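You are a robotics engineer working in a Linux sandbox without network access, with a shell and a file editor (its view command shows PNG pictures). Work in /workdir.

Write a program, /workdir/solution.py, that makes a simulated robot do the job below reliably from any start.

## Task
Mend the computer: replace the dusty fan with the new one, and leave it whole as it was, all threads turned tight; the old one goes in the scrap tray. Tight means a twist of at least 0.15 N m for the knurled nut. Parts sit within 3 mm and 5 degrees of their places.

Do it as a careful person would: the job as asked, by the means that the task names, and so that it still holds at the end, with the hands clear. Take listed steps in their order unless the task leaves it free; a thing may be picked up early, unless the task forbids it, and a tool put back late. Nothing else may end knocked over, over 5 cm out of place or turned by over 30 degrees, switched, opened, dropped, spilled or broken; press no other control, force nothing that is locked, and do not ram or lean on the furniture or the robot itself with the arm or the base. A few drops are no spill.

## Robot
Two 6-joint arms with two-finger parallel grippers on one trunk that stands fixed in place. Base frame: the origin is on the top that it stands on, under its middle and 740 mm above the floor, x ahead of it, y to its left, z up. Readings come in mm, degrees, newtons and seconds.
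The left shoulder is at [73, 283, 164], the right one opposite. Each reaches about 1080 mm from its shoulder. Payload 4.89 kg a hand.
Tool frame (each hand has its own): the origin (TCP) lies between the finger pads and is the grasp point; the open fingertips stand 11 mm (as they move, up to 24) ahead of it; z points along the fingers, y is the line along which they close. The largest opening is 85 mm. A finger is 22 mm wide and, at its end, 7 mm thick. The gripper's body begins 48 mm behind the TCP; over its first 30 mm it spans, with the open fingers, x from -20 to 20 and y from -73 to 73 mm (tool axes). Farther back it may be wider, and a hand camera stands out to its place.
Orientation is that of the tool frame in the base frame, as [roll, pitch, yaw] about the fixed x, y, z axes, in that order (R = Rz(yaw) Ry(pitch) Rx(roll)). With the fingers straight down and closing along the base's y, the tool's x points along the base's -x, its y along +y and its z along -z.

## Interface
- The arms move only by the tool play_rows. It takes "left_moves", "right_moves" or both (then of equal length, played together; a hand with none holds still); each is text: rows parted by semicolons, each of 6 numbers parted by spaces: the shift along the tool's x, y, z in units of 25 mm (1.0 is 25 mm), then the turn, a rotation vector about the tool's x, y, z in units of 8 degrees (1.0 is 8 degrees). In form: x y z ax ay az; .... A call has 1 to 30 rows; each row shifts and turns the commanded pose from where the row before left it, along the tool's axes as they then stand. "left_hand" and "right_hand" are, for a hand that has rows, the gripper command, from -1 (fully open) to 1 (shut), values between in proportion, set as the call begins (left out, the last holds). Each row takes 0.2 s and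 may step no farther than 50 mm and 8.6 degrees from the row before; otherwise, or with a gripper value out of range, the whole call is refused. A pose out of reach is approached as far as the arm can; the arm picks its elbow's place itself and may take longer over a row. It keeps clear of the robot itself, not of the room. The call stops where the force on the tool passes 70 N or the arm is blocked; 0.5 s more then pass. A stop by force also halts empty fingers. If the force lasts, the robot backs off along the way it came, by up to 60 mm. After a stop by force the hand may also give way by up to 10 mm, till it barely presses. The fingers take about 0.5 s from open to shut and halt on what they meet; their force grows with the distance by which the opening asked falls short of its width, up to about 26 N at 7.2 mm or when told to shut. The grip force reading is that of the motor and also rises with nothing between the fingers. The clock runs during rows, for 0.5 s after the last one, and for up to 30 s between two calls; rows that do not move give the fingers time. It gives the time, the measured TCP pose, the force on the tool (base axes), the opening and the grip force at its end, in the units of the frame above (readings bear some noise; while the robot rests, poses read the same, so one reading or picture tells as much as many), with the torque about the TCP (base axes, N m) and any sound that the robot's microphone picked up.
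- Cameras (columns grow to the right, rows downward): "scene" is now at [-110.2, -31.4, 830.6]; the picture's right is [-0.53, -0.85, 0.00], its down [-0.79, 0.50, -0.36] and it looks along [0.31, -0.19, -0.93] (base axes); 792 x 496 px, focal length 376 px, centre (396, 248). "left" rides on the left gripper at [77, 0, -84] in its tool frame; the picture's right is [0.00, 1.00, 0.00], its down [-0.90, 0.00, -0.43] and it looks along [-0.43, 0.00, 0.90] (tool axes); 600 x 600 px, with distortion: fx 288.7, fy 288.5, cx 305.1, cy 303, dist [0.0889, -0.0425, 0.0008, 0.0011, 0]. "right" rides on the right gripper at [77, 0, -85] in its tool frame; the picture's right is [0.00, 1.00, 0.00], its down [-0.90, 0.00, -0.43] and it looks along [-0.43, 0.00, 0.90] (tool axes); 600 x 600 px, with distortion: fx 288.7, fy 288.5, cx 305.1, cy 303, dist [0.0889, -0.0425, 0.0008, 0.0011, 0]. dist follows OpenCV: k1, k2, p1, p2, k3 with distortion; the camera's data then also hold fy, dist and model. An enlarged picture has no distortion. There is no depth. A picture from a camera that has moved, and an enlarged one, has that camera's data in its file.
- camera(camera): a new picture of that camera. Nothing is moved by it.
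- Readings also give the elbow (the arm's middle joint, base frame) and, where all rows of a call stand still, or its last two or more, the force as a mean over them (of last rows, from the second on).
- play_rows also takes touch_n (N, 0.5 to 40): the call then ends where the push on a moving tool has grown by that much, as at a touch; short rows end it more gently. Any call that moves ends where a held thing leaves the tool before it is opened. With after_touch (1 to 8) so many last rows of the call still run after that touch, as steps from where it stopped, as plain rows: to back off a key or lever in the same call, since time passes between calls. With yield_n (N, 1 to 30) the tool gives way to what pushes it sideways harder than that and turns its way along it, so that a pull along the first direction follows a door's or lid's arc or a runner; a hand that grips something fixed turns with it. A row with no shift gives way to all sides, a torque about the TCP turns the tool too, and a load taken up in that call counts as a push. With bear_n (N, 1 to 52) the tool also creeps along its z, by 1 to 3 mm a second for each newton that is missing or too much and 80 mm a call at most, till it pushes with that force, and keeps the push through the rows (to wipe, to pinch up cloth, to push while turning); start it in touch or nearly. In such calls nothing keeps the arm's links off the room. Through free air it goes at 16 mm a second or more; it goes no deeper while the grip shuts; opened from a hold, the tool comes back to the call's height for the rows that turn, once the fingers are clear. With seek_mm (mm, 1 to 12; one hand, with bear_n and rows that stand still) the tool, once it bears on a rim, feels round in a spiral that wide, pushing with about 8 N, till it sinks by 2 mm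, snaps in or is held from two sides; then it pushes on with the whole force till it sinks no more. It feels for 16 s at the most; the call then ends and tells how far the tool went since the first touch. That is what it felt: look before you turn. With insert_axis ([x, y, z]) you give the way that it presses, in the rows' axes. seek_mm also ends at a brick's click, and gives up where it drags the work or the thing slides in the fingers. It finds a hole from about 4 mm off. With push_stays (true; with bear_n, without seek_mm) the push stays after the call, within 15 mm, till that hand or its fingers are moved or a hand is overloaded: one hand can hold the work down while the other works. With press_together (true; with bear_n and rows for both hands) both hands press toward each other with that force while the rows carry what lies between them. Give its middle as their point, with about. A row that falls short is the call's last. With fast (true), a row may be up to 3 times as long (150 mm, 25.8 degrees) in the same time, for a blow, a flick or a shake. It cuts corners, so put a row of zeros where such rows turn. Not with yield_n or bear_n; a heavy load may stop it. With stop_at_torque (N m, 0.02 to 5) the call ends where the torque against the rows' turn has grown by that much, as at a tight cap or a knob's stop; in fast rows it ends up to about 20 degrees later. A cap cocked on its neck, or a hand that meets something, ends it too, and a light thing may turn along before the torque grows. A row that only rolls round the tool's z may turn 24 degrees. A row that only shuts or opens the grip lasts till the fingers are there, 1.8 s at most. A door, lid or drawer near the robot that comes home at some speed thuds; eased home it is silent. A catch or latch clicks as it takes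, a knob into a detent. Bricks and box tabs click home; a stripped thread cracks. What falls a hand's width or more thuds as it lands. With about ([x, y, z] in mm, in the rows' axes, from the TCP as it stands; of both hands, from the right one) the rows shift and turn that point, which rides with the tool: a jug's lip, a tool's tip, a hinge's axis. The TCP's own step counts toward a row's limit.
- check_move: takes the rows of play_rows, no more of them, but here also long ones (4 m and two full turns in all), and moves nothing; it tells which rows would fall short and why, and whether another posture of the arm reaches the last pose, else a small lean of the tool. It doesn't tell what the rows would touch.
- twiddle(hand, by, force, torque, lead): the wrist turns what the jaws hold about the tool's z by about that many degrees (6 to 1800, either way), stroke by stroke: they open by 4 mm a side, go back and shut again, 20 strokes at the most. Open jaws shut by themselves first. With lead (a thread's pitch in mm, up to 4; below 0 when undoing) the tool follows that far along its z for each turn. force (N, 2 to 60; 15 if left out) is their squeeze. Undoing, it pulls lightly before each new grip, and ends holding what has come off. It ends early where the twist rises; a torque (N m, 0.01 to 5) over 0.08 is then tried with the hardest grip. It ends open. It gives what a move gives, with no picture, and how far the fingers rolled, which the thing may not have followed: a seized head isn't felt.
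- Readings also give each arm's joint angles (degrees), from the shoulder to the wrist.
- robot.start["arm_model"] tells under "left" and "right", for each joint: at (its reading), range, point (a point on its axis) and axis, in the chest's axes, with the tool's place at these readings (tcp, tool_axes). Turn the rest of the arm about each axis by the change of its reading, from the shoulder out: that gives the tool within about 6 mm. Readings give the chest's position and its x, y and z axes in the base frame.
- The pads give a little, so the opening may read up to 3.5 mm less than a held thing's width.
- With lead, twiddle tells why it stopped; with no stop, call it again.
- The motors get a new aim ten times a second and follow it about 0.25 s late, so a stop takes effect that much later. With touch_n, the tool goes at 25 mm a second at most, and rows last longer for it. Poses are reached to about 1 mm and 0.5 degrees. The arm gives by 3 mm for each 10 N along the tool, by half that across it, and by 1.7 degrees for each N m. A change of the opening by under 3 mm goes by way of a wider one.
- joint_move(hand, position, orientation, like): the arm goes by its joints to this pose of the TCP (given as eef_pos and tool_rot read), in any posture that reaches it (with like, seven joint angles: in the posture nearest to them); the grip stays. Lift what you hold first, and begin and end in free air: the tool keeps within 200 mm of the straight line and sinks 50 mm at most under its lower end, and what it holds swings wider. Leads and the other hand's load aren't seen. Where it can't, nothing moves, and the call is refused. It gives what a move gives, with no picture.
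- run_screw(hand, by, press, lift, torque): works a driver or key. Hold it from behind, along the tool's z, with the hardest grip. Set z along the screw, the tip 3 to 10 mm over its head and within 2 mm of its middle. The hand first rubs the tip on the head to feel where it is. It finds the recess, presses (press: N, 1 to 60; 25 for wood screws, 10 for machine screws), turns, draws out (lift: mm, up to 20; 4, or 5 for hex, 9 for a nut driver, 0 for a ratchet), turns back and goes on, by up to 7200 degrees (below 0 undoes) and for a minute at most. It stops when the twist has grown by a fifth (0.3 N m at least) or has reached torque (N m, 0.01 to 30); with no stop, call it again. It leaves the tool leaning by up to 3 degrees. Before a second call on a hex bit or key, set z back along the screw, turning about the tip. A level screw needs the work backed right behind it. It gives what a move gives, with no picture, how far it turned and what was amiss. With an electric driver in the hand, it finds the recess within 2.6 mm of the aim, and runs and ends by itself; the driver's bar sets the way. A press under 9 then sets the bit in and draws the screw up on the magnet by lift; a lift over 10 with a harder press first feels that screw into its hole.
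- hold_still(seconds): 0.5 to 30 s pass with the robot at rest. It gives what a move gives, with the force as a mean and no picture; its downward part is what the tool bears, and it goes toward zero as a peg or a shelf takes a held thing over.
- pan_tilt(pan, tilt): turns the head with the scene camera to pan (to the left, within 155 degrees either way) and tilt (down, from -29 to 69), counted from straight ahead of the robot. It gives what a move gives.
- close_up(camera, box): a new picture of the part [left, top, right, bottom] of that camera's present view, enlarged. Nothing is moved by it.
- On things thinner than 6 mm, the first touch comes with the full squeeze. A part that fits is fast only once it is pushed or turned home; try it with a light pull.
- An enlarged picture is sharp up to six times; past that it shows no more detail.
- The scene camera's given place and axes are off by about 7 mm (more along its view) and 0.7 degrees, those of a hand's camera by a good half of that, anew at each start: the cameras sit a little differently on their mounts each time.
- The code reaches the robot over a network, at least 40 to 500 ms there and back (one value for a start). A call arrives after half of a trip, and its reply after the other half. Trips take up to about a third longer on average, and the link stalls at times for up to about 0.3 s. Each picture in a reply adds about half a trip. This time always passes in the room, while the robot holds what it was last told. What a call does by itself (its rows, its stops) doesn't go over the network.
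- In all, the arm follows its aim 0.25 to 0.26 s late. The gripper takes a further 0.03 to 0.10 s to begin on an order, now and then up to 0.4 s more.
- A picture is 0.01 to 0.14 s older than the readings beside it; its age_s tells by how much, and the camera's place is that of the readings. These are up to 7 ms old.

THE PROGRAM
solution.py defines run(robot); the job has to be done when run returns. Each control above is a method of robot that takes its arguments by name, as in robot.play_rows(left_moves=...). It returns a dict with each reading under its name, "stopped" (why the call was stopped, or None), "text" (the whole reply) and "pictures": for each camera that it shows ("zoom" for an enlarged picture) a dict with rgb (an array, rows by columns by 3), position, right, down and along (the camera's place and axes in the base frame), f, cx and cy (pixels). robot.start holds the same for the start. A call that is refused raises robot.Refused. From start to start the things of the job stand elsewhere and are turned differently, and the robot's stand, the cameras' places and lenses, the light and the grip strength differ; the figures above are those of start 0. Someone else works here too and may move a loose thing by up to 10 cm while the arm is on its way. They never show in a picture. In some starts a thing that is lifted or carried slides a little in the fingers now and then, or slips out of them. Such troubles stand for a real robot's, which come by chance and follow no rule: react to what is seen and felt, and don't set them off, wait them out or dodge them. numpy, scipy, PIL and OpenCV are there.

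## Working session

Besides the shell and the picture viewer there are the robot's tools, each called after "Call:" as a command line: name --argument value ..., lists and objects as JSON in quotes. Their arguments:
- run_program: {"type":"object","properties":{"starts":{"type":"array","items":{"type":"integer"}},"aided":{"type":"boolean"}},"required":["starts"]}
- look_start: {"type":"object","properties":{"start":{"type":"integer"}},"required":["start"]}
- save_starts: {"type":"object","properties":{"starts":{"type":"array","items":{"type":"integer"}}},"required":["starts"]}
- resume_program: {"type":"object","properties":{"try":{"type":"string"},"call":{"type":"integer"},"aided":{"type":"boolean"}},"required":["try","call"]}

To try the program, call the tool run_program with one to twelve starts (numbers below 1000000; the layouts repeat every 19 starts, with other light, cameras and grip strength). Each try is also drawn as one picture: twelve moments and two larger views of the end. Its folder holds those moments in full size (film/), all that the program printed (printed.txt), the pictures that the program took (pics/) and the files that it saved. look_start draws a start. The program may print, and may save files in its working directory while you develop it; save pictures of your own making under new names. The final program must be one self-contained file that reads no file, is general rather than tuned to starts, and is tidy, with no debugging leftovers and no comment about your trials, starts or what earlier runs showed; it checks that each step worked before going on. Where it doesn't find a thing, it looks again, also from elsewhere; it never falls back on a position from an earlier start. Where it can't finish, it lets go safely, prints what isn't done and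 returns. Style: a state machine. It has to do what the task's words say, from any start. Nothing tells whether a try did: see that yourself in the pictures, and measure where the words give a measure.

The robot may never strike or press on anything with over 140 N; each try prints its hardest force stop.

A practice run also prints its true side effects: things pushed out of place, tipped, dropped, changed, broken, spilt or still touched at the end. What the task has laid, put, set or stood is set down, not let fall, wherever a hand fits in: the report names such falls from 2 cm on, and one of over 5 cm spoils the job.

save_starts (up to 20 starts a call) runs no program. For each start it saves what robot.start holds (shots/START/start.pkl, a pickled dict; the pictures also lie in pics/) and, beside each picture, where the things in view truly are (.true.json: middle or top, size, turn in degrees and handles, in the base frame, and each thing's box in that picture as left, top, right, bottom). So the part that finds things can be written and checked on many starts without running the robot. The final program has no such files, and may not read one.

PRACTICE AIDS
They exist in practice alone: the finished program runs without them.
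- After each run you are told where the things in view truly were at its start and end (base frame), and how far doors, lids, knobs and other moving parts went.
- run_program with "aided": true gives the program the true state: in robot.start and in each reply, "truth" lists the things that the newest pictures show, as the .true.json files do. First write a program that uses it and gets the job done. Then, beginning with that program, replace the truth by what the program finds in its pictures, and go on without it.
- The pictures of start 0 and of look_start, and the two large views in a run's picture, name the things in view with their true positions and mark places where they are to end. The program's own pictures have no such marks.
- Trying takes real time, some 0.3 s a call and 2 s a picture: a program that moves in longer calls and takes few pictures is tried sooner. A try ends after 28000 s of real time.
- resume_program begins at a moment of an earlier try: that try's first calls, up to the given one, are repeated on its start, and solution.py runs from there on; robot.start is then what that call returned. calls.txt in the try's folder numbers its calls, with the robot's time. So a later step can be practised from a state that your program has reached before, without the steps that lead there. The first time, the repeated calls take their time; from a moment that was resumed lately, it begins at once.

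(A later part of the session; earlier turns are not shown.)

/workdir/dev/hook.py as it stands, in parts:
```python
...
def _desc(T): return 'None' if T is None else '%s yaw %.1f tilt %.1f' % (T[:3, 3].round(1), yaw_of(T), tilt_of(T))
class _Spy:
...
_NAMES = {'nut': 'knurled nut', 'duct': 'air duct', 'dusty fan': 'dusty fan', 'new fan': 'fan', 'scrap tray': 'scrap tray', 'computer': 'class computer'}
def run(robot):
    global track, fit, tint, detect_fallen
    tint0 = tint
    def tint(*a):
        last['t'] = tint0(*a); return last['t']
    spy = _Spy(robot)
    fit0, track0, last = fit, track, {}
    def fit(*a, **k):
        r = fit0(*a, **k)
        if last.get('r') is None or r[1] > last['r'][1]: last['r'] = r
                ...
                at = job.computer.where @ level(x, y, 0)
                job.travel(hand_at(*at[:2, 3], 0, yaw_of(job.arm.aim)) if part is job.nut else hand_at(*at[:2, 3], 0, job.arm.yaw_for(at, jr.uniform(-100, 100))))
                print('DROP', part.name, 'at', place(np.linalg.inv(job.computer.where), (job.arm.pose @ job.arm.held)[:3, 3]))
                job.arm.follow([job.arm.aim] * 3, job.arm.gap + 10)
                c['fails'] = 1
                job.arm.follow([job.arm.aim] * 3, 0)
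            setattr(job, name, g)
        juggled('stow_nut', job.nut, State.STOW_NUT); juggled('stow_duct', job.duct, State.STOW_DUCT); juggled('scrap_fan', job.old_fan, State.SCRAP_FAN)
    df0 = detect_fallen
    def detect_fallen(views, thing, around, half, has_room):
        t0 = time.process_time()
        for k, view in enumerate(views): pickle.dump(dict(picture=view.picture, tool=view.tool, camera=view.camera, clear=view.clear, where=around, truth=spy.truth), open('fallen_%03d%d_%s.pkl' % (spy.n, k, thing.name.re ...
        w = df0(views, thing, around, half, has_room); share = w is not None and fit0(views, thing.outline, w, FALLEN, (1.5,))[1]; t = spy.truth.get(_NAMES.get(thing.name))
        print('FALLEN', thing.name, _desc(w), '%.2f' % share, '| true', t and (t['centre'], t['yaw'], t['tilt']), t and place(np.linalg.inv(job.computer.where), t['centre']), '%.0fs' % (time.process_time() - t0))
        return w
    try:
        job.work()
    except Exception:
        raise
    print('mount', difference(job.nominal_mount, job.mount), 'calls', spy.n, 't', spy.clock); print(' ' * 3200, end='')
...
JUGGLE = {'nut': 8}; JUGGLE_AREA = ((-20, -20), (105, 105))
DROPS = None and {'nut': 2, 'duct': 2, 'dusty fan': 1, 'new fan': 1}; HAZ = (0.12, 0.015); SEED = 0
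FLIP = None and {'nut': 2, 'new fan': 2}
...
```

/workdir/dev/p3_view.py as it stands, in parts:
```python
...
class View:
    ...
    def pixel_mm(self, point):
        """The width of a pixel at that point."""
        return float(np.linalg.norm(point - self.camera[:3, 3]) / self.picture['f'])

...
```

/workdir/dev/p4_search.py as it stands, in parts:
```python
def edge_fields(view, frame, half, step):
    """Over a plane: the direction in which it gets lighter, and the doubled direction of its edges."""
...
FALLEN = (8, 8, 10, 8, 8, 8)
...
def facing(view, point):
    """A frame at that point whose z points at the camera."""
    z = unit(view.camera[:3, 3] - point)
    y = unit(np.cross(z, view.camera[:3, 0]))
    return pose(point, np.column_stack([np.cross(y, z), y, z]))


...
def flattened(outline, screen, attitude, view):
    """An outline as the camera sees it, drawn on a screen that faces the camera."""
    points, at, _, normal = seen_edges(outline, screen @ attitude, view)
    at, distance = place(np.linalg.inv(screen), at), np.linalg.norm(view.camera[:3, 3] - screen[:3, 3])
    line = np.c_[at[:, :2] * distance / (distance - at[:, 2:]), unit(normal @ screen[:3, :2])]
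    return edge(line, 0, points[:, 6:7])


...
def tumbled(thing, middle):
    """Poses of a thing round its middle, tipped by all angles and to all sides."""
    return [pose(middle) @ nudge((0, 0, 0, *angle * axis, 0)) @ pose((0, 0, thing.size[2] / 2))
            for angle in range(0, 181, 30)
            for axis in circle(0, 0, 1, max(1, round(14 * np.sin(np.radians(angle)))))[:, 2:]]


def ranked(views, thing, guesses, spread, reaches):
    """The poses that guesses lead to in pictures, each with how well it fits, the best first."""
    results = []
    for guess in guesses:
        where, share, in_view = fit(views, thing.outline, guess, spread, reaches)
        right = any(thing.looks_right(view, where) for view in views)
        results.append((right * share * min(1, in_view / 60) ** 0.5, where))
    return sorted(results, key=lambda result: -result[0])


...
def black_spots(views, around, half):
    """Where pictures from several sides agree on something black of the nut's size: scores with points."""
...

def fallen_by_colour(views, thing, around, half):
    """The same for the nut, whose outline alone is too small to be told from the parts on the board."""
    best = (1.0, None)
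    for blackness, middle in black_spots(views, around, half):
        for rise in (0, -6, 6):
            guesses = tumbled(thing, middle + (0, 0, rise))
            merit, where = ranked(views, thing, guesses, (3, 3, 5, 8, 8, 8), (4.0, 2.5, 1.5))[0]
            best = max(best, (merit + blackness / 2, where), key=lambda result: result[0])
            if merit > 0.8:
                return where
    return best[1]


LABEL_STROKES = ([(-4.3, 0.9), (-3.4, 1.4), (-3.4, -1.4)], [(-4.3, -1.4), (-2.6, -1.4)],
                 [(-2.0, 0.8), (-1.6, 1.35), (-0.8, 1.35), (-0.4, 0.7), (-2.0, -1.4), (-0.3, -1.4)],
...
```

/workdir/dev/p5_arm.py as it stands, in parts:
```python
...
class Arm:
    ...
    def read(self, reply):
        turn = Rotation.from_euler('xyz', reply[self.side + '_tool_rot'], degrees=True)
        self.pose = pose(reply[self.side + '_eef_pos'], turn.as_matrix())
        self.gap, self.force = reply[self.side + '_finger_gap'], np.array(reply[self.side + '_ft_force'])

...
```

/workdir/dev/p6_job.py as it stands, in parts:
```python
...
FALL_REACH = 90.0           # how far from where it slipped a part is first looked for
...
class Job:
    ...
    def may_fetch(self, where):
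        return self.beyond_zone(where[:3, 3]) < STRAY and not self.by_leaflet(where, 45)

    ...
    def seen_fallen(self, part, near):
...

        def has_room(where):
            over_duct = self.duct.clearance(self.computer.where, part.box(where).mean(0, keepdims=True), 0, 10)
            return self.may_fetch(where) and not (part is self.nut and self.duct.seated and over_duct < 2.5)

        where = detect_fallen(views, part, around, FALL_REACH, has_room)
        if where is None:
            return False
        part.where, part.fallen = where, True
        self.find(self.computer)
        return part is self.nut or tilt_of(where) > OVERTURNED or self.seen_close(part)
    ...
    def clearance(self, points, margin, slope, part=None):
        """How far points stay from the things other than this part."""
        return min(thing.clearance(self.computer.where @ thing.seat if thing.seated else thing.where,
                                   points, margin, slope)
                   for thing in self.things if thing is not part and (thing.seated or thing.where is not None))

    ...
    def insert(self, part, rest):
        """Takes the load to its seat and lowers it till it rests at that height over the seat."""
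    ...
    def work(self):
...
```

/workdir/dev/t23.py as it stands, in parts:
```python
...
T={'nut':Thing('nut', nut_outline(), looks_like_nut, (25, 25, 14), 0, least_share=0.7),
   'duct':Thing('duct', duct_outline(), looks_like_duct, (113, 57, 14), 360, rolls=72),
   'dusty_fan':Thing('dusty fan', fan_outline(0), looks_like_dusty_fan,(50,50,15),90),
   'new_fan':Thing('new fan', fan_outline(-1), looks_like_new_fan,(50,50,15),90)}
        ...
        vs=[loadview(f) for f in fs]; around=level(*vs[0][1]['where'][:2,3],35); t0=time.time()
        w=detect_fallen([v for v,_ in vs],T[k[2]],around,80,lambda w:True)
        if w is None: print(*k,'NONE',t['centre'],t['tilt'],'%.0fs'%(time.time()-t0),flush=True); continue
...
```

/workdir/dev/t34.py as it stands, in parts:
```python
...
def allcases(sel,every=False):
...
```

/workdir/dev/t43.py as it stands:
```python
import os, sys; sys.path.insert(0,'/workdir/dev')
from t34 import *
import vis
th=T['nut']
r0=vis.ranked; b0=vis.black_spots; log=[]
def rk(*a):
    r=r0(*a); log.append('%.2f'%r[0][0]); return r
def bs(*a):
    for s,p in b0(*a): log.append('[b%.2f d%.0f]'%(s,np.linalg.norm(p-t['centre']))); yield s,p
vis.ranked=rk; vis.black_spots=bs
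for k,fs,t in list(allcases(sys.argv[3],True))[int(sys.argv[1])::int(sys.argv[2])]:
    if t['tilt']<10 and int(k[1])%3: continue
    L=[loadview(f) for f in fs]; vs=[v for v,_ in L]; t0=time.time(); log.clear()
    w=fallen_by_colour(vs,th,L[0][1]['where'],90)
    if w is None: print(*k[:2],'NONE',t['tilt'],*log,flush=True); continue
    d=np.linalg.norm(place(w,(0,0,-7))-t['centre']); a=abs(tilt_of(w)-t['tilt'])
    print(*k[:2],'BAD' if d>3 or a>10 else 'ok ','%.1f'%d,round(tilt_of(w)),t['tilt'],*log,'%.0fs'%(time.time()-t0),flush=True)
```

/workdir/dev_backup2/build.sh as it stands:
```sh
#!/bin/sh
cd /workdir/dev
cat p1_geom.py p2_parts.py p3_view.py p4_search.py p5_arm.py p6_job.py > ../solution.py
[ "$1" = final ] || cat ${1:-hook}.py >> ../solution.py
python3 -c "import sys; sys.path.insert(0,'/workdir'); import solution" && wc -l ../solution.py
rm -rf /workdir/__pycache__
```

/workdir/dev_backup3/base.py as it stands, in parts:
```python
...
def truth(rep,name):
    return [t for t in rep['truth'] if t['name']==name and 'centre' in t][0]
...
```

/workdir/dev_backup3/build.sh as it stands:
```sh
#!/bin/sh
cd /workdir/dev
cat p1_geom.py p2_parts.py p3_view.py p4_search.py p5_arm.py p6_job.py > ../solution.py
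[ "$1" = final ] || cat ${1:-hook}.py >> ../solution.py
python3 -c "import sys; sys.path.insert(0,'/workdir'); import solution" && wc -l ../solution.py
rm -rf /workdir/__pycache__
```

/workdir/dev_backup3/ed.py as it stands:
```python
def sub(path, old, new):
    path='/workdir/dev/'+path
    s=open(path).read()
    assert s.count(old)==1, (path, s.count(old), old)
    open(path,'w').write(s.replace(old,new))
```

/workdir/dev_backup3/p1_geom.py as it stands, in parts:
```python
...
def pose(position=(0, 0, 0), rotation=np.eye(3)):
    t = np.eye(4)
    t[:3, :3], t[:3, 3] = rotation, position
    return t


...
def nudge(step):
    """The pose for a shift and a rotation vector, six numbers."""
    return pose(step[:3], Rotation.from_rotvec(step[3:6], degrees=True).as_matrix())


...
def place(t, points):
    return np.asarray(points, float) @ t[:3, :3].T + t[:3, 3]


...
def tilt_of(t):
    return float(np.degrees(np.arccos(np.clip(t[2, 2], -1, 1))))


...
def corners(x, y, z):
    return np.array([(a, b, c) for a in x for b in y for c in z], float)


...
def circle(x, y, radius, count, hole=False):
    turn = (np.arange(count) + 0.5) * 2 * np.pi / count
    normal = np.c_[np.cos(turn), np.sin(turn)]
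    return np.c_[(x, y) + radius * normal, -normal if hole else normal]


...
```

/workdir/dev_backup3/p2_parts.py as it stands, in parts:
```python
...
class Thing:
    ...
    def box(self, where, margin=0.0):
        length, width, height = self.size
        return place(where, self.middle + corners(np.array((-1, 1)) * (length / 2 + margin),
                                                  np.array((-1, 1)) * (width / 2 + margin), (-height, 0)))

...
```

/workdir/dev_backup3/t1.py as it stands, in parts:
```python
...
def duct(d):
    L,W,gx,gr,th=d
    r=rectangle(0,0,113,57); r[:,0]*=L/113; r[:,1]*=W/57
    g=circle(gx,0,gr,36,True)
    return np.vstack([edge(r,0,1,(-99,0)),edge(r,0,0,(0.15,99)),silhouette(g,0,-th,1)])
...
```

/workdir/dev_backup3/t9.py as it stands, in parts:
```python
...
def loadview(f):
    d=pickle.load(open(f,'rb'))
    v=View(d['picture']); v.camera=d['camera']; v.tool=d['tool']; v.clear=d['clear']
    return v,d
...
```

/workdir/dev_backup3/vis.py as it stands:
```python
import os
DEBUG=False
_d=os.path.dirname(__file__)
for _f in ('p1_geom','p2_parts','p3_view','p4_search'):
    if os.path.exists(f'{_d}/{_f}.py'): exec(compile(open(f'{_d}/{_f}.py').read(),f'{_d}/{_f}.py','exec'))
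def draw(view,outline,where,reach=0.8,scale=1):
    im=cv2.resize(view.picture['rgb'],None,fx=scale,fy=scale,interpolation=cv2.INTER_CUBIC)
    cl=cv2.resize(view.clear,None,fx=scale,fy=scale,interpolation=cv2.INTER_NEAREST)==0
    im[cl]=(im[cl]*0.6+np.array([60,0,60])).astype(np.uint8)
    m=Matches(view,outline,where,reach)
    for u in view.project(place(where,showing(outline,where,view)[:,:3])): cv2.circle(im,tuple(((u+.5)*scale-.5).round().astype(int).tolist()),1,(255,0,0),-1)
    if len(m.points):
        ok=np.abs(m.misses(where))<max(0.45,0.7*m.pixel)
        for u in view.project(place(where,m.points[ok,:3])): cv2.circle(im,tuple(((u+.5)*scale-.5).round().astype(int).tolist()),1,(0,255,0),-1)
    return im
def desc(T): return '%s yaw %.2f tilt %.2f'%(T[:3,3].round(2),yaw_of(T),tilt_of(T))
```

View /tmp/m.png

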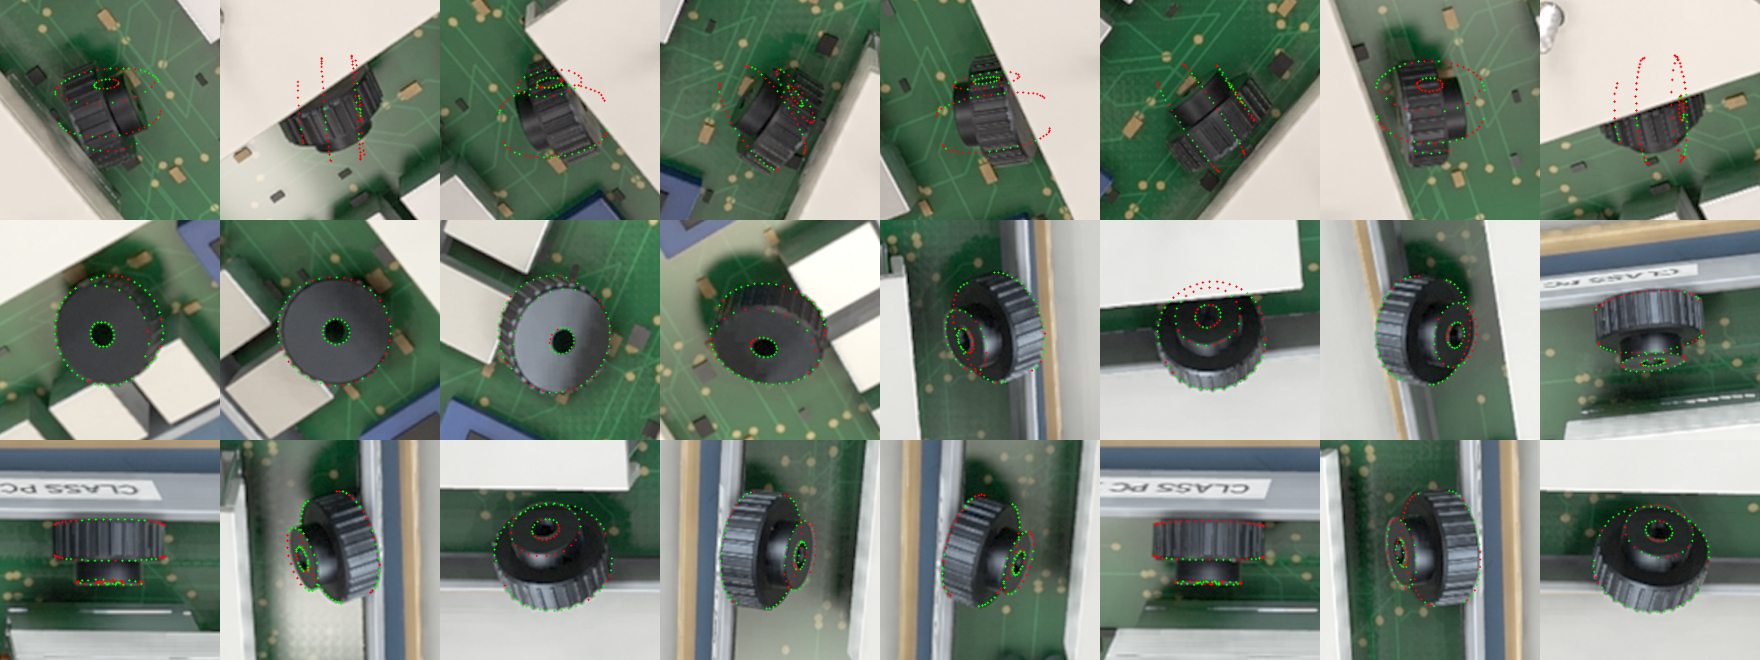

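```bash
cd /workdir; cat > dev/t45.py <<'E'
import os, sys; sys.path.insert(0,'/workdir/dev')
from t34 import *
th=T['nut']; ims=[]
SP=(3,3,5,8,8,8); RE=(4.,2.5,1.5)
def show(res,t): return ' | '.join('%.2f d%.1f t%.0f'%(sh,np.linalg.norm(place(w,(0,0,-7))-t['centre']),tilt_of(w)) for sh,w in res[:3])
for k,fs,t in list(allcases(sys.argv[3],True))[int(sys.argv[1])::int(sys.argv[2])]:
    L=[loadview(f) for f in fs]; vs=[v for v,_ in L]
    P=sorted(black_spots(vs,L[0][1]['where'],90),key=lambda r:np.linalg.norm(r[1]-t['centre']))
    m=P[0][1]; print(k[:2],t['tilt'])
    res=ranked(vs,th,tumbled(th,m),SP,RE); print('   0',show(res,t))
    for g in range(3):
        gs=[pose(s)@w for _,w in res[:10] for s in 5*np.r_[np.eye(3),-np.eye(3)]]
        new=ranked(vs,th,gs,SP,RE); allr=sorted(res+new,key=lambda r:-r[0]); res=[]
        for r in allr:
            if all(r[1][:3,2]@o[:3,2]<0.95 for _,o in res): res.append(r)
        print('   g',show(res,t),flush=True)
    res=ranked(vs,th,tumbled(th,m),FALLEN,(7.,4.,2.5,1.5)); print('   wide',show(res,t))
E
export OMP_NUM_THREADS=1; S='102 (448|524|473)|117 (351|331)|108 281|104 (406|435)|111 (314|343|352)|100 210'; python3 dev/t45.py 0 2 "$S" > /tmp/o0.txt 2>&1 & python3 dev/t45.py 1 2 "$S" > /tmp/o1.txt 2>&1; wait; cat /tmp/o0.txt /tmp/o1.txt
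```

```text
('029_start102', '448') 90
   0 0.70 d6.1 t119 | 0.69 d6.7 t122 | 0.69 d7.7 t116
   g 0.72 d2.9 t120 | 0.70 d9.3 t114 | 0.68 d4.0 t154
   g 0.72 d2.9 t120 | 0.70 d6.8 t115 | 0.70 d5.3 t159
   g 0.72 d2.9 t120 | 0.70 d6.8 t115 | 0.70 d3.3 t90
   wide 0.70 d5.6 t130 | 0.69 d6.0 t163 | 0.69 d5.8 t149
('029_start102', '524') 90
   0 0.66 d6.9 t92 | 0.65 d7.8 t118 | 0.65 d7.6 t123
   g 0.70 d9.7 t123 | 0.68 d6.4 t59 | 0.66 d9.3 t141
   g 0.70 d9.7 t123 | 0.69 d12.5 t123 | 0.69 d15.3 t119
   g 0.70 d9.7 t123 | 0.69 d12.5 t123 | 0.69 d15.3 t119
   wide 0.66 d6.0 t157 | 0.66 d5.6 t122 | 0.65 d6.3 t153
('029_start117', '351') 90
   0 0.66 d6.6 t88 | 0.65 d8.5 t152 | 0.64 d7.9 t122
   g 0.67 d2.6 t122 | 0.66 d6.6 t88 | 0.65 d8.5 t152
   g 0.69 d2.2 t119 | 0.67 d6.7 t94 | 0.66 d6.6 t88
   g 0.69 d2.2 t119 | 0.67 d6.7 t94 | 0.66 d6.6 t88
   wide 0.81 d0.8 t87 | 0.69 d5.9 t87 | 0.69 d7.0 t122
('032_start104', '406') 90
   0 0.71 d1.2 t89 | 0.65 d4.6 t157 | 0.64 d1.3 t88
   g 0.71 d1.2 t89 | 0.65 d4.6 t157 | 0.64 d7.0 t180
   g 0.71 d1.2 t89 | 0.65 d4.6 t157 | 0.64 d8.8 t117
   g 0.71 d1.2 t89 | 0.66 d9.9 t118 | 0.65 d4.6 t157
   wide 0.70 d1.5 t87 | 0.70 d1.2 t94 | 0.66 d2.8 t90
('032_start108', '281') 90
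   0 0.62 d11.5 t58 | 0.61 d9.4 t90 | 0.60 d8.2 t88
   g 0.78 d1.1 t89 | 0.63 d11.5 t57 | 0.61 d9.4 t90
   g 0.80 d1.1 t86 | 0.63 d11.5 t57 | 0.61 d5.3 t124
   g 0.80 d1.1 t85 | 0.63 d11.5 t57 | 0.61 d5.3 t124
   wide 0.65 d12.0 t58 | 0.61 d10.5 t92 | 0.61 d7.0 t115
('032_start111', '343') 122
   0 0.70 d5.1 t93 | 0.69 d5.0 t149 | 0.69 d4.7 t83
   g 0.75 d4.0 t92 | 0.72 d5.6 t89 | 0.70 d4.5 t128
   g 0.78 d9.4 t85 | 0.75 d4.0 t92 | 0.72 d5.6 t89
   g 0.78 d9.4 t85 | 0.75 d4.0 t92 | 0.72 d5.6 t89
   wide 0.73 d4.1 t88 | 0.72 d5.5 t154 | 0.71 d4.6 t117
('029_start102', '473') 90
   0 0.67 d9.1 t120 | 0.65 d9.5 t92 | 0.65 d10.7 t121
   g 0.69 d10.9 t122 | 0.69 d4.6 t116 | 0.67 d9.5 t86
   g 0.70 d6.6 t114 | 0.69 d10.9 t122 | 0.67 d9.5 t86
   g 0.70 d7.8 t116 | 0.69 d10.9 t122 | 0.67 d9.5 t86
   wide 0.70 d9.8 t117 | 0.66 d9.1 t116 | 0.66 d7.9 t124
('029_start117', '331') 90
   0 0.74 d1.3 t89 | 0.69 d5.9 t127 | 0.69 d4.5 t120
   g 0.83 d2.1 t87 | 0.69 d5.9 t127 | 0.69 d4.5 t120
   g 0.83 d2.1 t87 | 0.69 d5.9 t127 | 0.69 d4.5 t120
   g 0.83 d2.1 t87 | 0.69 d5.9 t127 | 0.69 d4.5 t120
   wide 0.80 d1.3 t87 | 0.68 d6.9 t129 | 0.68 d5.4 t117
('031_start100', '210') 28
   0 0.80 d1.9 t17 | 0.80 d1.9 t19 | 0.69 d3.8 t9
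   g 0.97 d1.0 t28 | 0.69 d3.8 t9 | 0.64 d4.0 t150
   g 0.97 d1.0 t29 | 0.69 d3.8 t9 | 0.64 d5.8 t129
   g 0.97 d1.0 t29 | 0.69 d3.8 t9 | 0.64 d5.8 t129
   wide 0.97 d1.0 t28 | 0.96 d1.1 t27 | 0.96 d1.0 t28
('032_start104', '435') 90
   0 0.64 d6.8 t94 | 0.64 d5.5 t158 | 0.64 d6.6 t154
   g 0.64 d6.8 t94 | 0.64 d1.2 t84 | 0.64 d5.5 t158
   g 0.70 d1.6 t82 | 0.64 d6.8 t94 | 0.64 d5.5 t158
   g 0.70 d1.6 t82 | 0.65 d11.0 t98 | 0.64 d6.8 t94
   wide 0.67 d1.4 t90 | 0.65 d0.9 t88 | 0.65 d5.5 t98
('032_start111', '314') 122
   0 0.62 d7.0 t118 | 0.61 d7.3 t93 | 0.61 d8.3 t58
   g 0.71 d6.2 t114 | 0.68 d5.2 t124 | 0.66 d2.0 t112
   g 0.71 d6.2 t114 | 0.70 d5.8 t61 | 0.69 d4.8 t114
   g 0.71 d9.9 t115 | 0.71 d6.2 t114 | 0.70 d5.8 t61
   wide 0.70 d5.1 t117 | 0.66 d5.5 t92 | 0.65 d4.0 t139
('032_start111', '352') 122
   0 0.69 d3.7 t150 | 0.68 d4.7 t124 | 0.67 d2.9 t116
   g 0.76 d0.8 t125 | 0.72 d5.2 t92 | 0.70 d6.7 t115
   g 0.86 d1.0 t124 | 0.78 d4.5 t113 | 0.72 d5.2 t92
   g 0.87 d0.8 t124 | 0.78 d4.5 t113 | 0.72 d5.2 t92
   wide 0.89 d0.8 t124 | 0.76 d4.9 t116 | 0.71 d2.8 t145
```

```bash
cd /workdir; cat > dev/t46.py <<'E'
import os, sys; sys.path.insert(0,'/workdir/dev')
from t34 import *
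from copy import copy
th=T['nut']; ims=[]
SP=(3,3,5,8,8,8); RE=(6.,3.,1.5)
def show(res,t): return ' | '.join('%.2f d%.1f t%.0f'%(sh,np.linalg.norm(place(w,(0,0,-7))-t['centre']),tilt_of(w)) for sh,w in res[:3])
def smooth(v,m,mode):
    s=copy(v); n=int(float(mode[1:])/v.pixel_mm(m))|1; K=cv2.getStructuringElement(cv2.MORPH_ELLIPSE,(n,n))
    if mode[0]=='o': s.image=cv2.morphologyEx(v.image,cv2.MORPH_OPEN,K)
    if mode[0]=='m': s.image=cv2.GaussianBlur(cv2.medianBlur(v.picture['rgb'],n).astype(np.float32),(0,0),0.8)
    return s
for k,fs,t in list(allcases(sys.argv[3],True))[int(sys.argv[1])::int(sys.argv[2])]:
    L=[loadview(f) for f in fs]; vs=[v for v,_ in L]
    P=sorted(black_spots(vs,L[0][1]['where'],90),key=lambda r:np.linalg.norm(r[1]-t['centre']))
    m=P[0][1]; print(k[:2],t['tilt'])
    for mode in sys.argv[4:]:
        ss=[smooth(v,m,mode) for v in vs]
        res=ranked(ss,th,tumbled(th,m),FALLEN,RE); print('   ',mode,show(res,t),flush=True)
E
export OMP_NUM_THREADS=1; S='102 (448|524|473)|117 (351|331)|108 281|104 (406|435)|111 (314|343|352)|100 210'; M='o3 o4.5 m3.5 m5'; python3 dev/t46.py 0 2 "$S" $M > /tmp/o0.txt 2>&1 & python3 dev/t46.py 1 2 "$S" $M > /tmp/o1.txt 2>&1; wait; cat /tmp/o0.txt /tmp/o1.txt
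```

```text
('029_start102', '448') 90
    o3 0.61 d6.3 t149 | 0.60 d6.6 t118 | 0.59 d6.9 t126
    o4.5 0.58 d6.3 t119 | 0.57 d5.9 t121 | 0.57 d5.0 t122
    m3.5 0.53 d5.8 t121 | 0.50 d5.7 t118 | 0.48 d5.4 t168
    m5 0.48 d5.9 t158 | 0.48 d5.6 t160 | 0.47 d4.9 t159
('029_start102', '524') 90
    o3 0.64 d1.4 t95 | 0.57 d6.2 t127 | 0.54 d6.3 t121
    o4.5 0.62 d1.4 t95 | 0.57 d5.5 t123 | 0.56 d6.0 t123
    m3.5 0.53 d1.4 t94 | 0.50 d5.0 t122 | 0.48 d6.2 t124
    m5 0.49 d5.0 t121 | 0.49 d1.0 t94 | 0.48 d6.2 t124
('029_start117', '351') 90
    o3 0.64 d2.2 t82 | 0.61 d5.9 t87 | 0.55 d5.6 t57
    o4.5 0.65 d2.0 t82 | 0.58 d5.6 t85 | 0.54 d3.7 t59
    m3.5 0.48 d7.3 t124 | 0.46 d4.3 t166 | 0.45 d8.8 t116
    m5 0.43 d4.2 t171 | 0.43 d7.7 t130 | 0.42 d4.2 t166
('032_start104', '406') 90
    o3 0.67 d0.7 t90 | 0.62 d1.1 t87 | 0.59 d1.4 t97
    o4.5 0.61 d0.8 t91 | 0.60 d1.3 t97 | 0.60 d1.4 t87
    m3.5 0.55 d0.9 t88 | 0.54 d0.8 t90 | 0.53 d2.4 t103
    m5 0.53 d1.4 t92 | 0.50 d0.6 t89 | 0.50 d2.1 t105
('032_start108', '281') 90
    o3 0.53 d10.4 t93 | 0.52 d12.0 t58 | 0.52 d11.8 t123
    o4.5 0.57 d11.5 t57 | 0.52 d5.2 t116 | 0.52 d10.4 t93
    m3.5 0.44 d10.7 t58 | 0.43 d3.9 t26 | 0.42 d3.6 t60
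    m5 0.42 d11.9 t56 | 0.39 d4.1 t23 | 0.36 d4.0 t26
('032_start111', '343') 122
    o3 0.60 d4.8 t118 | 0.59 d5.2 t60 | 0.59 d4.7 t88
    o4.5 0.61 d4.9 t118 | 0.59 d4.5 t123 | 0.57 d4.0 t117
    m3.5 0.51 d5.5 t61 | 0.50 d6.1 t117 | 0.50 d3.3 t119
    m5 0.52 d5.7 t87 | 0.50 d4.6 t84 | 0.49 d6.9 t62
('029_start102', '473') 90
    o3 0.59 d12.1 t122 | 0.52 d7.5 t89 | 0.52 d9.5 t123
    o4.5 0.52 d8.0 t121 | 0.51 d10.1 t116 | 0.50 d7.4 t178
    m3.5 0.49 d10.2 t117 | 0.47 d8.3 t116 | 0.45 d8.9 t127
    m5 0.42 d8.6 t120 | 0.42 d8.1 t120 | 0.41 d8.5 t128
('029_start117', '331') 90
    o3 0.70 d0.7 t86 | 0.56 d6.8 t128 | 0.55 d3.5 t84
    o4.5 0.70 d0.6 t86 | 0.56 d3.4 t84 | 0.56 d3.6 t117
    m3.5 0.51 d5.8 t120 | 0.49 d4.8 t82 | 0.49 d7.2 t118
    m5 0.49 d6.7 t119 | 0.48 d4.0 t82 | 0.48 d8.6 t125
('031_start100', '210') 28
    o3 0.89 d1.3 t26 | 0.88 d1.5 t22 | 0.81 d1.5 t22
    o4.5 0.89 d1.3 t26 | 0.89 d1.3 t24 | 0.86 d1.5 t22
    m3.5 0.86 d1.1 t27 | 0.84 d1.1 t26 | 0.84 d1.1 t26
    m5 0.70 d1.0 t26 | 0.69 d0.9 t28 | 0.69 d1.2 t22
('032_start104', '435') 90
    o3 0.64 d1.1 t89 | 0.60 d0.4 t123 | 0.60 d9.2 t99
    o4.5 0.63 d1.4 t89 | 0.60 d5.7 t129 | 0.60 d6.4 t157
    m3.5 0.55 d1.8 t91 | 0.55 d1.9 t91 | 0.53 d1.2 t122
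    m5 0.50 d1.7 t91 | 0.49 d1.7 t90 | 0.46 d6.3 t156
('032_start111', '314') 122
    o3 0.60 d4.6 t117 | 0.57 d5.2 t122 | 0.57 d5.8 t121
    o4.5 0.55 d5.2 t123 | 0.52 d6.2 t122 | 0.51 d7.7 t127
    m3.5 0.51 d4.5 t114 | 0.47 d5.8 t91 | 0.47 d4.6 t127
    m5 0.46 d4.4 t116 | 0.44 d4.6 t126 | 0.40 d4.0 t87
('032_start111', '352') 122
    o3 0.61 d4.9 t119 | 0.58 d5.5 t58 | 0.58 d2.4 t152
    o4.5 0.60 d5.1 t120 | 0.55 d4.8 t123 | 0.54 d3.2 t151
    m3.5 0.54 d5.0 t117 | 0.53 d3.1 t86 | 0.50 d2.6 t166
    m5 0.50 d5.5 t118 | 0.47 d4.9 t122 | 0.47 d5.1 t125
```

```bash
cd /workdir; cat > dev/t47.py <<'E'
import os, sys; sys.path.insert(0,'/workdir/dev')
from t34 import *
th=T['nut']; ims=[]
def show(res,t): return ' | '.join('%.2f d%.1f t%.0f'%(sh,np.linalg.norm(place(w,(0,0,-7))-t['centre']),tilt_of(w)) for sh,w in res[:3])
def tumbled(thing, middle):
    return [pose(middle) @ nudge((0, 0, 0, *angle * axis, 0)) @ pose((0, 0, thing.size[2] / 2))
            for angle in range(0, 181, 15)
            for axis in circle(0, 0, 1, max(1, round(24 * np.sin(np.radians(angle)))))[:, 2:]]
def guesses_round(views, thing, middle, step=float(os.environ.get('ST',0.8))):
    shifts = corners(*(np.arange(-n, n + 1, 1.2) for n in (7.2, 7.2, 12)))
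    screens = [facing(view, middle) for view in views]
    fields = [edge_fields(view, screen, 40, step)[2:] for view, screen in zip(views, screens)]
    hits = []
    for guess in tumbled(thing, middle):
        score, count = 0, 0
        for view, screen, (a, b) in zip(views, screens, fields):
            flat = flattened(thing.outline, screen, np.linalg.inv(screen) @ guess, view)
            u, v = ((flat[:, None, :2] + shifts @ screen[:3, :2] + 40) / step).round().astype(int).transpose(2, 0, 1)
            nx, ny = flat[:, 3:5].T
            score = score + (nx * nx - ny * ny) @ a[v, u] + (2 * nx * ny) @ b[v, u]; count += len(flat)
        hits.append((score.max()/count, pose(shifts[score.argmax()]) @ guess))
    return sorted(hits, key=lambda h: -h[0])
for k,fs,t in list(allcases(sys.argv[3],True))[int(sys.argv[1])::int(sys.argv[2])]:
    L=[loadview(f) for f in fs]; vs=[v for v,_ in L]
    P=sorted(black_spots(vs,L[0][1]['where'],90),key=lambda r:np.linalg.norm(r[1]-t['centre']))
    print(k[:2],t['tilt'])
    for b,m in P:
        t0=time.time(); H=guesses_round(vs,th,m); print('   b%.2f '%b,show(H,t),'%.0fs'%(time.time()-t0))
        res=ranked(vs,th,[w for _,w in H[:10]],(2,2,2,6,6,6),(2.,1.5)); print('      fit',show(res,t),flush=True)
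E
export OMP_NUM_THREADS=1; S='102 (448|524|473)|117 (351|331)|108 281|104 (406|435)|111 (314|343|352)|100 210';  python3 dev/t47.py 0 2 "$S" $M > /tmp/o0.txt 2>&1 & python3 dev/t47.py 1 2 "$S" $M > /tmp/o1.txt 2>&1; wait; cat /tmp/o0.txt /tmp/o1.txt
```

```text
('029_start102', '448') 90
   b0.78  0.37 d2.7 t105 | 0.34 d16.8 t90 | 0.31 d1.7 t90 7s
      fit 0.67 d1.4 t90 | 0.66 d2.4 t105 | 0.64 d6.4 t120
   b0.57  0.41 d87.8 t45 | 0.38 d95.4 t120 | 0.38 d93.3 t105 8s
      fit 0.57 d91.9 t101 | 0.51 d92.8 t100 | 0.49 d90.6 t133
   b0.59  0.51 d90.8 t75 | 0.50 d95.2 t105 | 0.45 d94.8 t105 8s
      fit 0.56 d95.5 t106 | 0.56 d94.5 t106 | 0.54 d94.2 t119
('029_start102', '524') 90
   b0.78  0.34 d1.0 t90 | 0.32 d16.3 t90 | 0.31 d20.8 t90 7s
      fit 0.67 d1.2 t89 | 0.63 d9.6 t61 | 0.63 d20.5 t88
   b0.59  0.46 d89.0 t75 | 0.43 d87.8 t105 | 0.41 d87.7 t105 8s
      fit 0.58 d86.9 t118 | 0.54 d88.1 t106 | 0.53 d85.4 t121
   b0.54  0.48 d91.5 t75 | 0.41 d89.8 t105 | 0.41 d92.9 t105 8s
      fit 0.58 d93.2 t118 | 0.55 d90.3 t76 | 0.53 d90.5 t107
('029_start117', '351') 90
   b0.88  0.45 d1.9 t90 | 0.44 d2.9 t90 | 0.39 d3.3 t75 7s
      fit 0.80 d1.3 t89 | 0.78 d1.1 t89 | 0.69 d4.1 t107
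   b0.53  0.35 d50.3 t90 | 0.33 d52.9 t105 | 0.32 d48.3 t60 6s
      fit 0.55 d49.3 t99 | 0.52 d46.1 t29 | 0.51 d50.5 t95
('032_start104', '406') 90
   b0.93  0.46 d1.7 t90 | 0.45 d1.4 t90 | 0.41 d8.1 t105 7s
      fit 0.72 d1.5 t88 | 0.71 d1.4 t87 | 0.62 d7.0 t104
('032_start108', '281') 90
   b0.72  0.44 d1.1 t90 | 0.38 d1.9 t75 | 0.30 d19.6 t75 8s
      fit 0.80 d1.4 t89 | 0.79 d1.5 t83 | 0.62 d12.2 t101
   b0.54  0.48 d112.2 t105 | 0.47 d110.8 t75 | 0.44 d107.9 t105 7s
      fit 0.63 d112.2 t103 | 0.56 d111.5 t78 | 0.52 d108.0 t108
   b0.52  0.39 d145.6 t105 | 0.38 d143.0 t105 | 0.37 d146.9 t75 7s
      fit 0.56 d143.0 t108 | 0.55 d142.4 t103 | 0.54 d141.2 t119
('032_start111', '343') 122
   b0.77  0.42 d15.6 t75 | 0.41 d9.6 t105 | 0.41 d3.7 t45 7s
      fit 0.90 d0.4 t124 | 0.79 d0.8 t128 | 0.74 d5.0 t55
   b0.78  0.37 d101.9 t105 | 0.36 d109.6 t120 | 0.36 d101.1 t90 7s
      fit 0.58 d109.9 t123 | 0.55 d100.4 t88 | 0.55 d109.6 t149
   b0.78  0.40 d124.6 t105 | 0.36 d124.4 t120 | 0.34 d124.9 t105 8s
      fit 0.56 d123.7 t60 | 0.56 d124.9 t106 | 0.55 d132.9 t151
('029_start102', '473') 90
   b0.78  0.33 d16.7 t90 | 0.32 d23.3 t105 | 0.31 d22.1 t75 8s
      fit 0.68 d23.6 t102 | 0.64 d21.6 t60 | 0.64 d13.0 t61
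   b0.56  0.33 d42.4 t90 | 0.32 d44.0 t90 | 0.32 d42.6 t60 8s
      fit 0.53 d41.6 t93 | 0.50 d43.9 t93 | 0.50 d43.2 t57
   b0.57  0.44 d108.7 t105 | 0.41 d105.5 t60 | 0.40 d115.9 t120 8s
      fit 0.60 d108.8 t107 | 0.59 d116.2 t106 | 0.58 d113.7 t89
('029_start117', '331') 90
   b0.82  0.48 d1.8 t90 | 0.46 d3.1 t90 | 0.42 d3.2 t105 7s
      fit 0.80 d2.2 t88 | 0.79 d2.5 t88 | 0.66 d4.7 t119
('031_start100', '210') 28
   b0.75  0.60 d1.6 t30 | 0.57 d2.2 t15 | 0.55 d1.7 t30 8s
      fit 0.96 d0.9 t29 | 0.96 d1.1 t28 | 0.96 d1.0 t29
   b0.54  0.34 d35.2 t90 | 0.34 d34.6 t90 | 0.33 d44.2 t120 7s
      fit 0.53 d33.8 t118 | 0.49 d34.9 t93 | 0.48 d34.2 t95
('032_start104', '435') 90
   b0.96  0.43 d3.3 t90 | 0.42 d1.1 t90 | 0.42 d1.6 t105 6s
      fit 0.65 d1.1 t89 | 0.63 d0.4 t90 | 0.60 d1.7 t102
('032_start111', '314') 122
   b0.75  0.39 d14.8 t105 | 0.38 d5.2 t60 | 0.38 d4.3 t45 7s
      fit 0.80 d1.0 t131 | 0.71 d4.0 t136 | 0.70 d3.8 t136
   b0.72  0.35 d93.2 t60 | 0.34 d92.4 t75 | 0.34 d80.5 t90 7s
      fit 0.63 d93.3 t75 | 0.57 d93.2 t57 | 0.56 d92.3 t76
   b0.51  0.39 d115.1 t90 | 0.35 d114.9 t90 | 0.33 d117.7 t105 8s
      fit 0.53 d114.4 t91 | 0.50 d114.9 t69 | 0.48 d114.7 t92
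('032_start111', '352') 122
   b0.77  0.41 d3.8 t45 | 0.40 d15.5 t105 | 0.38 d4.8 t60 6s
      fit 0.88 d1.0 t123 | 0.73 d4.9 t55 | 0.68 d16.1 t106
```

```bash
cd /workdir/dev; python3 - <<'E'
s=open('p4_search.py').read()
a=s.index('def tumbled('); b=s.index('def ranked(')
s=s[:a]+s[b:]
a=s.index('def fallen_by_colour('); b=s.index('LABEL_STROKES =')
new='''def tumbled(thing, middle):
    """Poses of a round thing about its middle, tipped by all angles and to all sides."""
    return [pose(middle) @ nudge((0, 0, 0, *angle * axis, 0)) @ pose((0, 0, thing.size[2] / 2))
            for angle in range(0, 181, 15)
            for axis in circle(0, 0, 1, max(1, round(24 * np.sin(np.radians(angle)))))[:, 2:]]


def guesses_near(views, thing, middle):
    """The poses of a round thing, any way up and close to a point, that match several pictures best."""
    half, step, hits = 40, 0.8, []
    shifts = corners(*(np.arange(-most, most + 1, 1.2) for most in (7.2, 7.2, 12)))
    screens = [facing(view, middle) for view in views]
    fields = [edge_fields(view, screen, half, step)[2:] for view, screen in zip(views, screens)]
    for guess in tumbled(thing, middle):
        score, count = 0, 0
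        for view, screen, (a, b) in zip(views, screens, fields):
            flat = flattened(thing.outline, screen, np.linalg.inv(screen) @ guess, view)
            u, v = ((flat[:, :2] + (shifts @ screen[:3, :2])[:, None] + half) / step).round().astype(int).T
            nx, ny = flat[:, 3:5].T
            score, count = score + (nx * nx - ny * ny) @ a[v, u] + (2 * nx * ny) @ b[v, u], count + len(flat)
        hits.append((score.max() / count, pose(shifts[score.argmax()]) @ guess))
    return [guess for _, guess in sorted(hits, key=lambda hit: -hit[0])[:14]]


def fallen_by_colour(views, thing, around, half):
    """The same for the nut, whose outline alone is too small to be told from the parts on the board."""
    best = (1.02, None)
    for blackness, middle in black_spots(views, around, half):
        merit, where = ranked(views, thing, guesses_near(views, thing, middle), (2, 2, 2, 6, 6, 6), (2.0, 1.5))[0]
        best = max(best, (merit + blackness / 2, where), key=lambda result: result[0])
        if merit > 0.78:
            break
    return best[1]


'''
open('p4_search.py','w').write(s[:a]+new+s[b:])
E
cd /workdir; export OMP_NUM_THREADS=1; python3 dev/t43.py 0 2 . > /tmp/o0.txt 2>&1 & python3 dev/t43.py 1 2 . > /tmp/o1.txt 2>&1; wait;  cat /tmp/o0.txt /tmp/o1.txt | awk '$3!="ok" || NF>10'; cat /tmp/o?.txt | wc -l
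```

```text
029_start102 448 BAD 10.6 77 90 [b0.78 d7] 0.67 [b0.59 d91] 0.56 [b0.57 d88] 0.57 32s
029_start102 524 ok  1.2 89 90 [b0.78 d7] 0.67 [b0.59 d88] 0.58 [b0.54 d90] 0.58 33s
032_start108 301 BAD 12.6 86 90 [b0.72 d4] 0.66 [b0.56 d28] 0.59 25s
032_start111 343 ok  0.4 124 122 [b0.78 d109] 0.58 [b0.78 d132] 0.59 [b0.77 d6] 0.90 35s
029_start102 473 BAD 23.6 102 90 [b0.78 d11] 0.68 [b0.57 d111] 0.60 [b0.56 d45] 0.53 35s
89
```

```bash
cd /workdir/dev; python3 - <<'E'
from ed import sub
sub('p6_job.py','''
        def has_room(where):
            over_duct = self.duct.clearance(self.computer.where, part.box(where).mean(0, keepdims=True), 0, 10)
            return self.may_fetch(where) and not (part is self.nut and self.duct.seated and over_duct < 2.5)

        where = detect_fallen(views, part, around, FALL_REACH, has_room)
        if where is None:
            return False
''','''        where = (fallen_by_colour if part is self.nut else fallen_by_outline)(views, part, around, FALL_REACH)
        if where is None or not self.may_fetch(where):
            return False
''')
s=open('hook.py').read()
a=s.index('    df0 = detect_fallen'); b=s.index('    try:\n        job.work()')
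s=s[:a]+'''    def logged(df0):
        def f(views, thing, around, half):
            t0 = time.process_time()
            for k, view in enumerate(views): pickle.dump(dict(picture=view.picture, tool=view.tool, camera=view.camera, clear=view.clear, where=around, truth=spy.truth), open('fallen_%03d%d_%s.pkl' % (spy.n, k, thing.name.replace(' ', '_')), 'wb'))
            w = df0(views, thing, around, half); share = w is not None and fit0(views, thing.outline, w, FALLEN, (1.5,))[1]; t = spy.truth.get(_NAMES.get(thing.name))
            print('FALLEN', thing.name, _desc(None if w is None else w @ pose((0, 0, -thing.size[2] / 2))), '%.2f' % share, '| true', t and (t['centre'], t['yaw'], t['tilt']), t and place(np.linalg.inv(job.computer.where), t['centre']), '%.0fs' % (time.process_time() - t0))
            return w
        return f
    fallen_by_colour, fallen_by_outline = logged(fallen_by_colour), logged(fallen_by_outline)
'''+s[b:]
s=s.replace('tint, detect_fallen','tint, fallen_by_colour, fallen_by_outline')
open('hook.py','w').write(s)
sub('t23.py',"detect_fallen([v for v,_ in vs],T[k[2]],around,80,lambda w:True)","fallen_by_outline([v for v,_ in vs],T[k[2]],around,90)")
E
cd /workdir; dev/build.sh; export OMP_NUM_THREADS=1; timeout 560 python3 dev/t23.py 0 2 'fan|duct' > /tmp/o0.txt 2>&1 & timeout 560 python3 dev/t23.py 1 2 'fan|duct' > /tmp/o1.txt 2>&1; wait;  cat /tmp/o0.txt /tmp/o1.txt
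```

```text
1750 ../solution.py
025_start100 173 duct ok  [-0.3  0.5  0.7] tilt 29/28 share 0.97 17s
025_start100 271 dusty_fan ok  [0.1 0.5 0.1] tilt 37/36 share 0.97 34s
025_start102 173 duct ok  [-0.3 -0.5  0.8] tilt 30/29 share 0.97 16s
025_start102 247 dusty_fan ok  [-0.2 -0.2  0.5] tilt 60/60 share 0.97 35s
025_start103 136 duct ok  [-0.4  0.6  1.1] tilt 13/13 share 0.94 15s
025_start103 195 duct ok  [-0.3  0.4  0.9] tilt 14/13 share 0.95 16s
025_start112 193 new_fan ok  [-0.2  0.1  0.7] tilt 22/22 share 0.82 47s
025_start112 303 duct ok  [-0.5 -0.6  1.1] tilt 28/28 share 0.98 18s
025_start117 168 dusty_fan ok  [-0.1  0.1  0.3] tilt 19/19 share 0.97 15s
025_start117 233 dusty_fan ok  [ 0.8  0.2 -2. ] tilt 1/0 share 0.96 53s
026_start100 285 duct ok  [0.2 0.3 1. ] tilt 30/29 share 0.97 15s
026_start100 468 new_fan ok  [-0.4  0.3 -0.6] tilt 0/0 share 0.99 16s
026_start112 138 dusty_fan ok  [ 0.1 -0.2 -0.4] tilt 0/0 share 0.99 17s
026_start112 252 duct ok  [0.3 0.3 0.1] tilt 27/26 share 0.96 16s
026_start117 107 duct ok  [0.2 0.6 0.6] tilt 0/0 share 0.98 15s
026_start117 203 new_fan ok  [ 0.5  0.1 -0.3] tilt 1/0 share 0.99 15s
027_start126 171 duct ok  [-0.3 -0.4 -0.6] tilt 33/33 share 0.96 16s
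028_start120 156 new_fan ok  [-0.1  0.3  0.5] tilt 90/90 share 0.94 19s
028_start120 256 new_fan ok  [-0.2 -0.8 -0.2] tilt 90/90 share 0.91 17s
028_start121 224 new_fan ok  [ 0.1  0.2 -0.5] tilt 180/180 share 0.92 17s
028_start121 305 new_fan ok  [-0.1  0.3 -0.4] tilt 0/0 share 0.82 72s
029_start100 278 duct ok  [ 0.1  0.2 -0.3] tilt 29/29 share 0.96 16s
029_start100 364 dusty_fan ok  [-0.6 -0.1 -1.3] tilt 0/0 share 0.93 16s
029_start103 156 duct ok  [-0.4 -0.2 -0.7] tilt 0/0 share 0.92 14s
025_start100 224 duct ok  [-0.2 -0.2  0.1] tilt 27/26 share 0.96 16s
025_start100 320 new_fan ok  [-0.3 -0.4 -0.7] tilt 0/0 share 0.99 16s
025_start102 202 duct ok  [ 0.3 -0.3  0.8] tilt 10/11 share 1.00 15s
025_start103 122 duct ok  [-0.5 -0.2  0.9] tilt 13/13 share 0.93 16s
025_start103 152 duct ok  [0.6 0.4 1.2] tilt 13/13 share 0.92 15s
025_start112 134 dusty_fan ok  [ 0.1 -0.1 -0.1] tilt 1/0 share 0.99 18s
025_start112 275 duct ok  [-0.6  0.2 -0. ] tilt 29/28 share 0.97 16s
025_start117 121 duct ok  [0.3 0.1 0.5] tilt 0/0 share 0.98 16s
025_start117 191 dusty_fan BAD [ 1.3 -0.4 -3.6] tilt 7/0 share 0.93 16s
025_start117 287 new_fan ok  [-0.3 -0.4  0.1] tilt 1/0 share 0.88 43s
026_start100 357 dusty_fan ok  [-0.1  0.2  0.7] tilt 45/45 share 0.96 18s
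026_start103 112 duct ok  [-0.6  0.7 -0.2] tilt 6/6 share 0.98 15s
026_start112 188 new_fan ok  [ 0.1 -0.4 -0.3] tilt 0/0 share 0.92 15s
026_start112 278 duct ok  [ 0.1 -0.1  0.3] tilt 15/15 share 0.99 15s
026_start117 153 dusty_fan ok  [ 0.2  0.1 -0. ] tilt 17/17 share 0.97 18s
027_start123 188 new_fan ok  [ 0.3  0.1 -0.9] tilt 0/0 share 0.99 17s
027_start129 109 duct ok  [-0.5 -0.   0.9] tilt 0/0 share 0.99 15s
028_start120 231 new_fan ok  [ 0.2 -0.1 -0.3] tilt 180/180 share 0.91 16s
028_start121 155 new_fan ok  [ 0. -0. -0.] tilt 90/90 share 0.82 63s
028_start121 255 new_fan ok  [-0.1  0.2  0.1] tilt 90/90 share 0.75 70s
029_start100 251 duct ok  [ 0.   0.4 -0.1] tilt 30/29 share 0.94 15s
029_start100 330 dusty_fan ok  [-0.  -0.3 -0.5] tilt 51/51 share 0.93 32s
029_start103 123 duct ok  [ 0.5  0.2 -0.9] tilt 13/13 share 0.91 15s
029_start103 210 dusty_fan ok  [-0.1 -0.1 -0.9] tilt 27/27 share 0.98 16s
029_start112 139 dusty_fan ok  [ 0.   0.2 -0.4] tilt 0/0 share 0.97 16s
```

```bash
cd /workdir; sed -i 's/SEED = 0/SEED = 1/' dev/hook.py; dev/build.sh
```

```text
1750 ../solution.py
```

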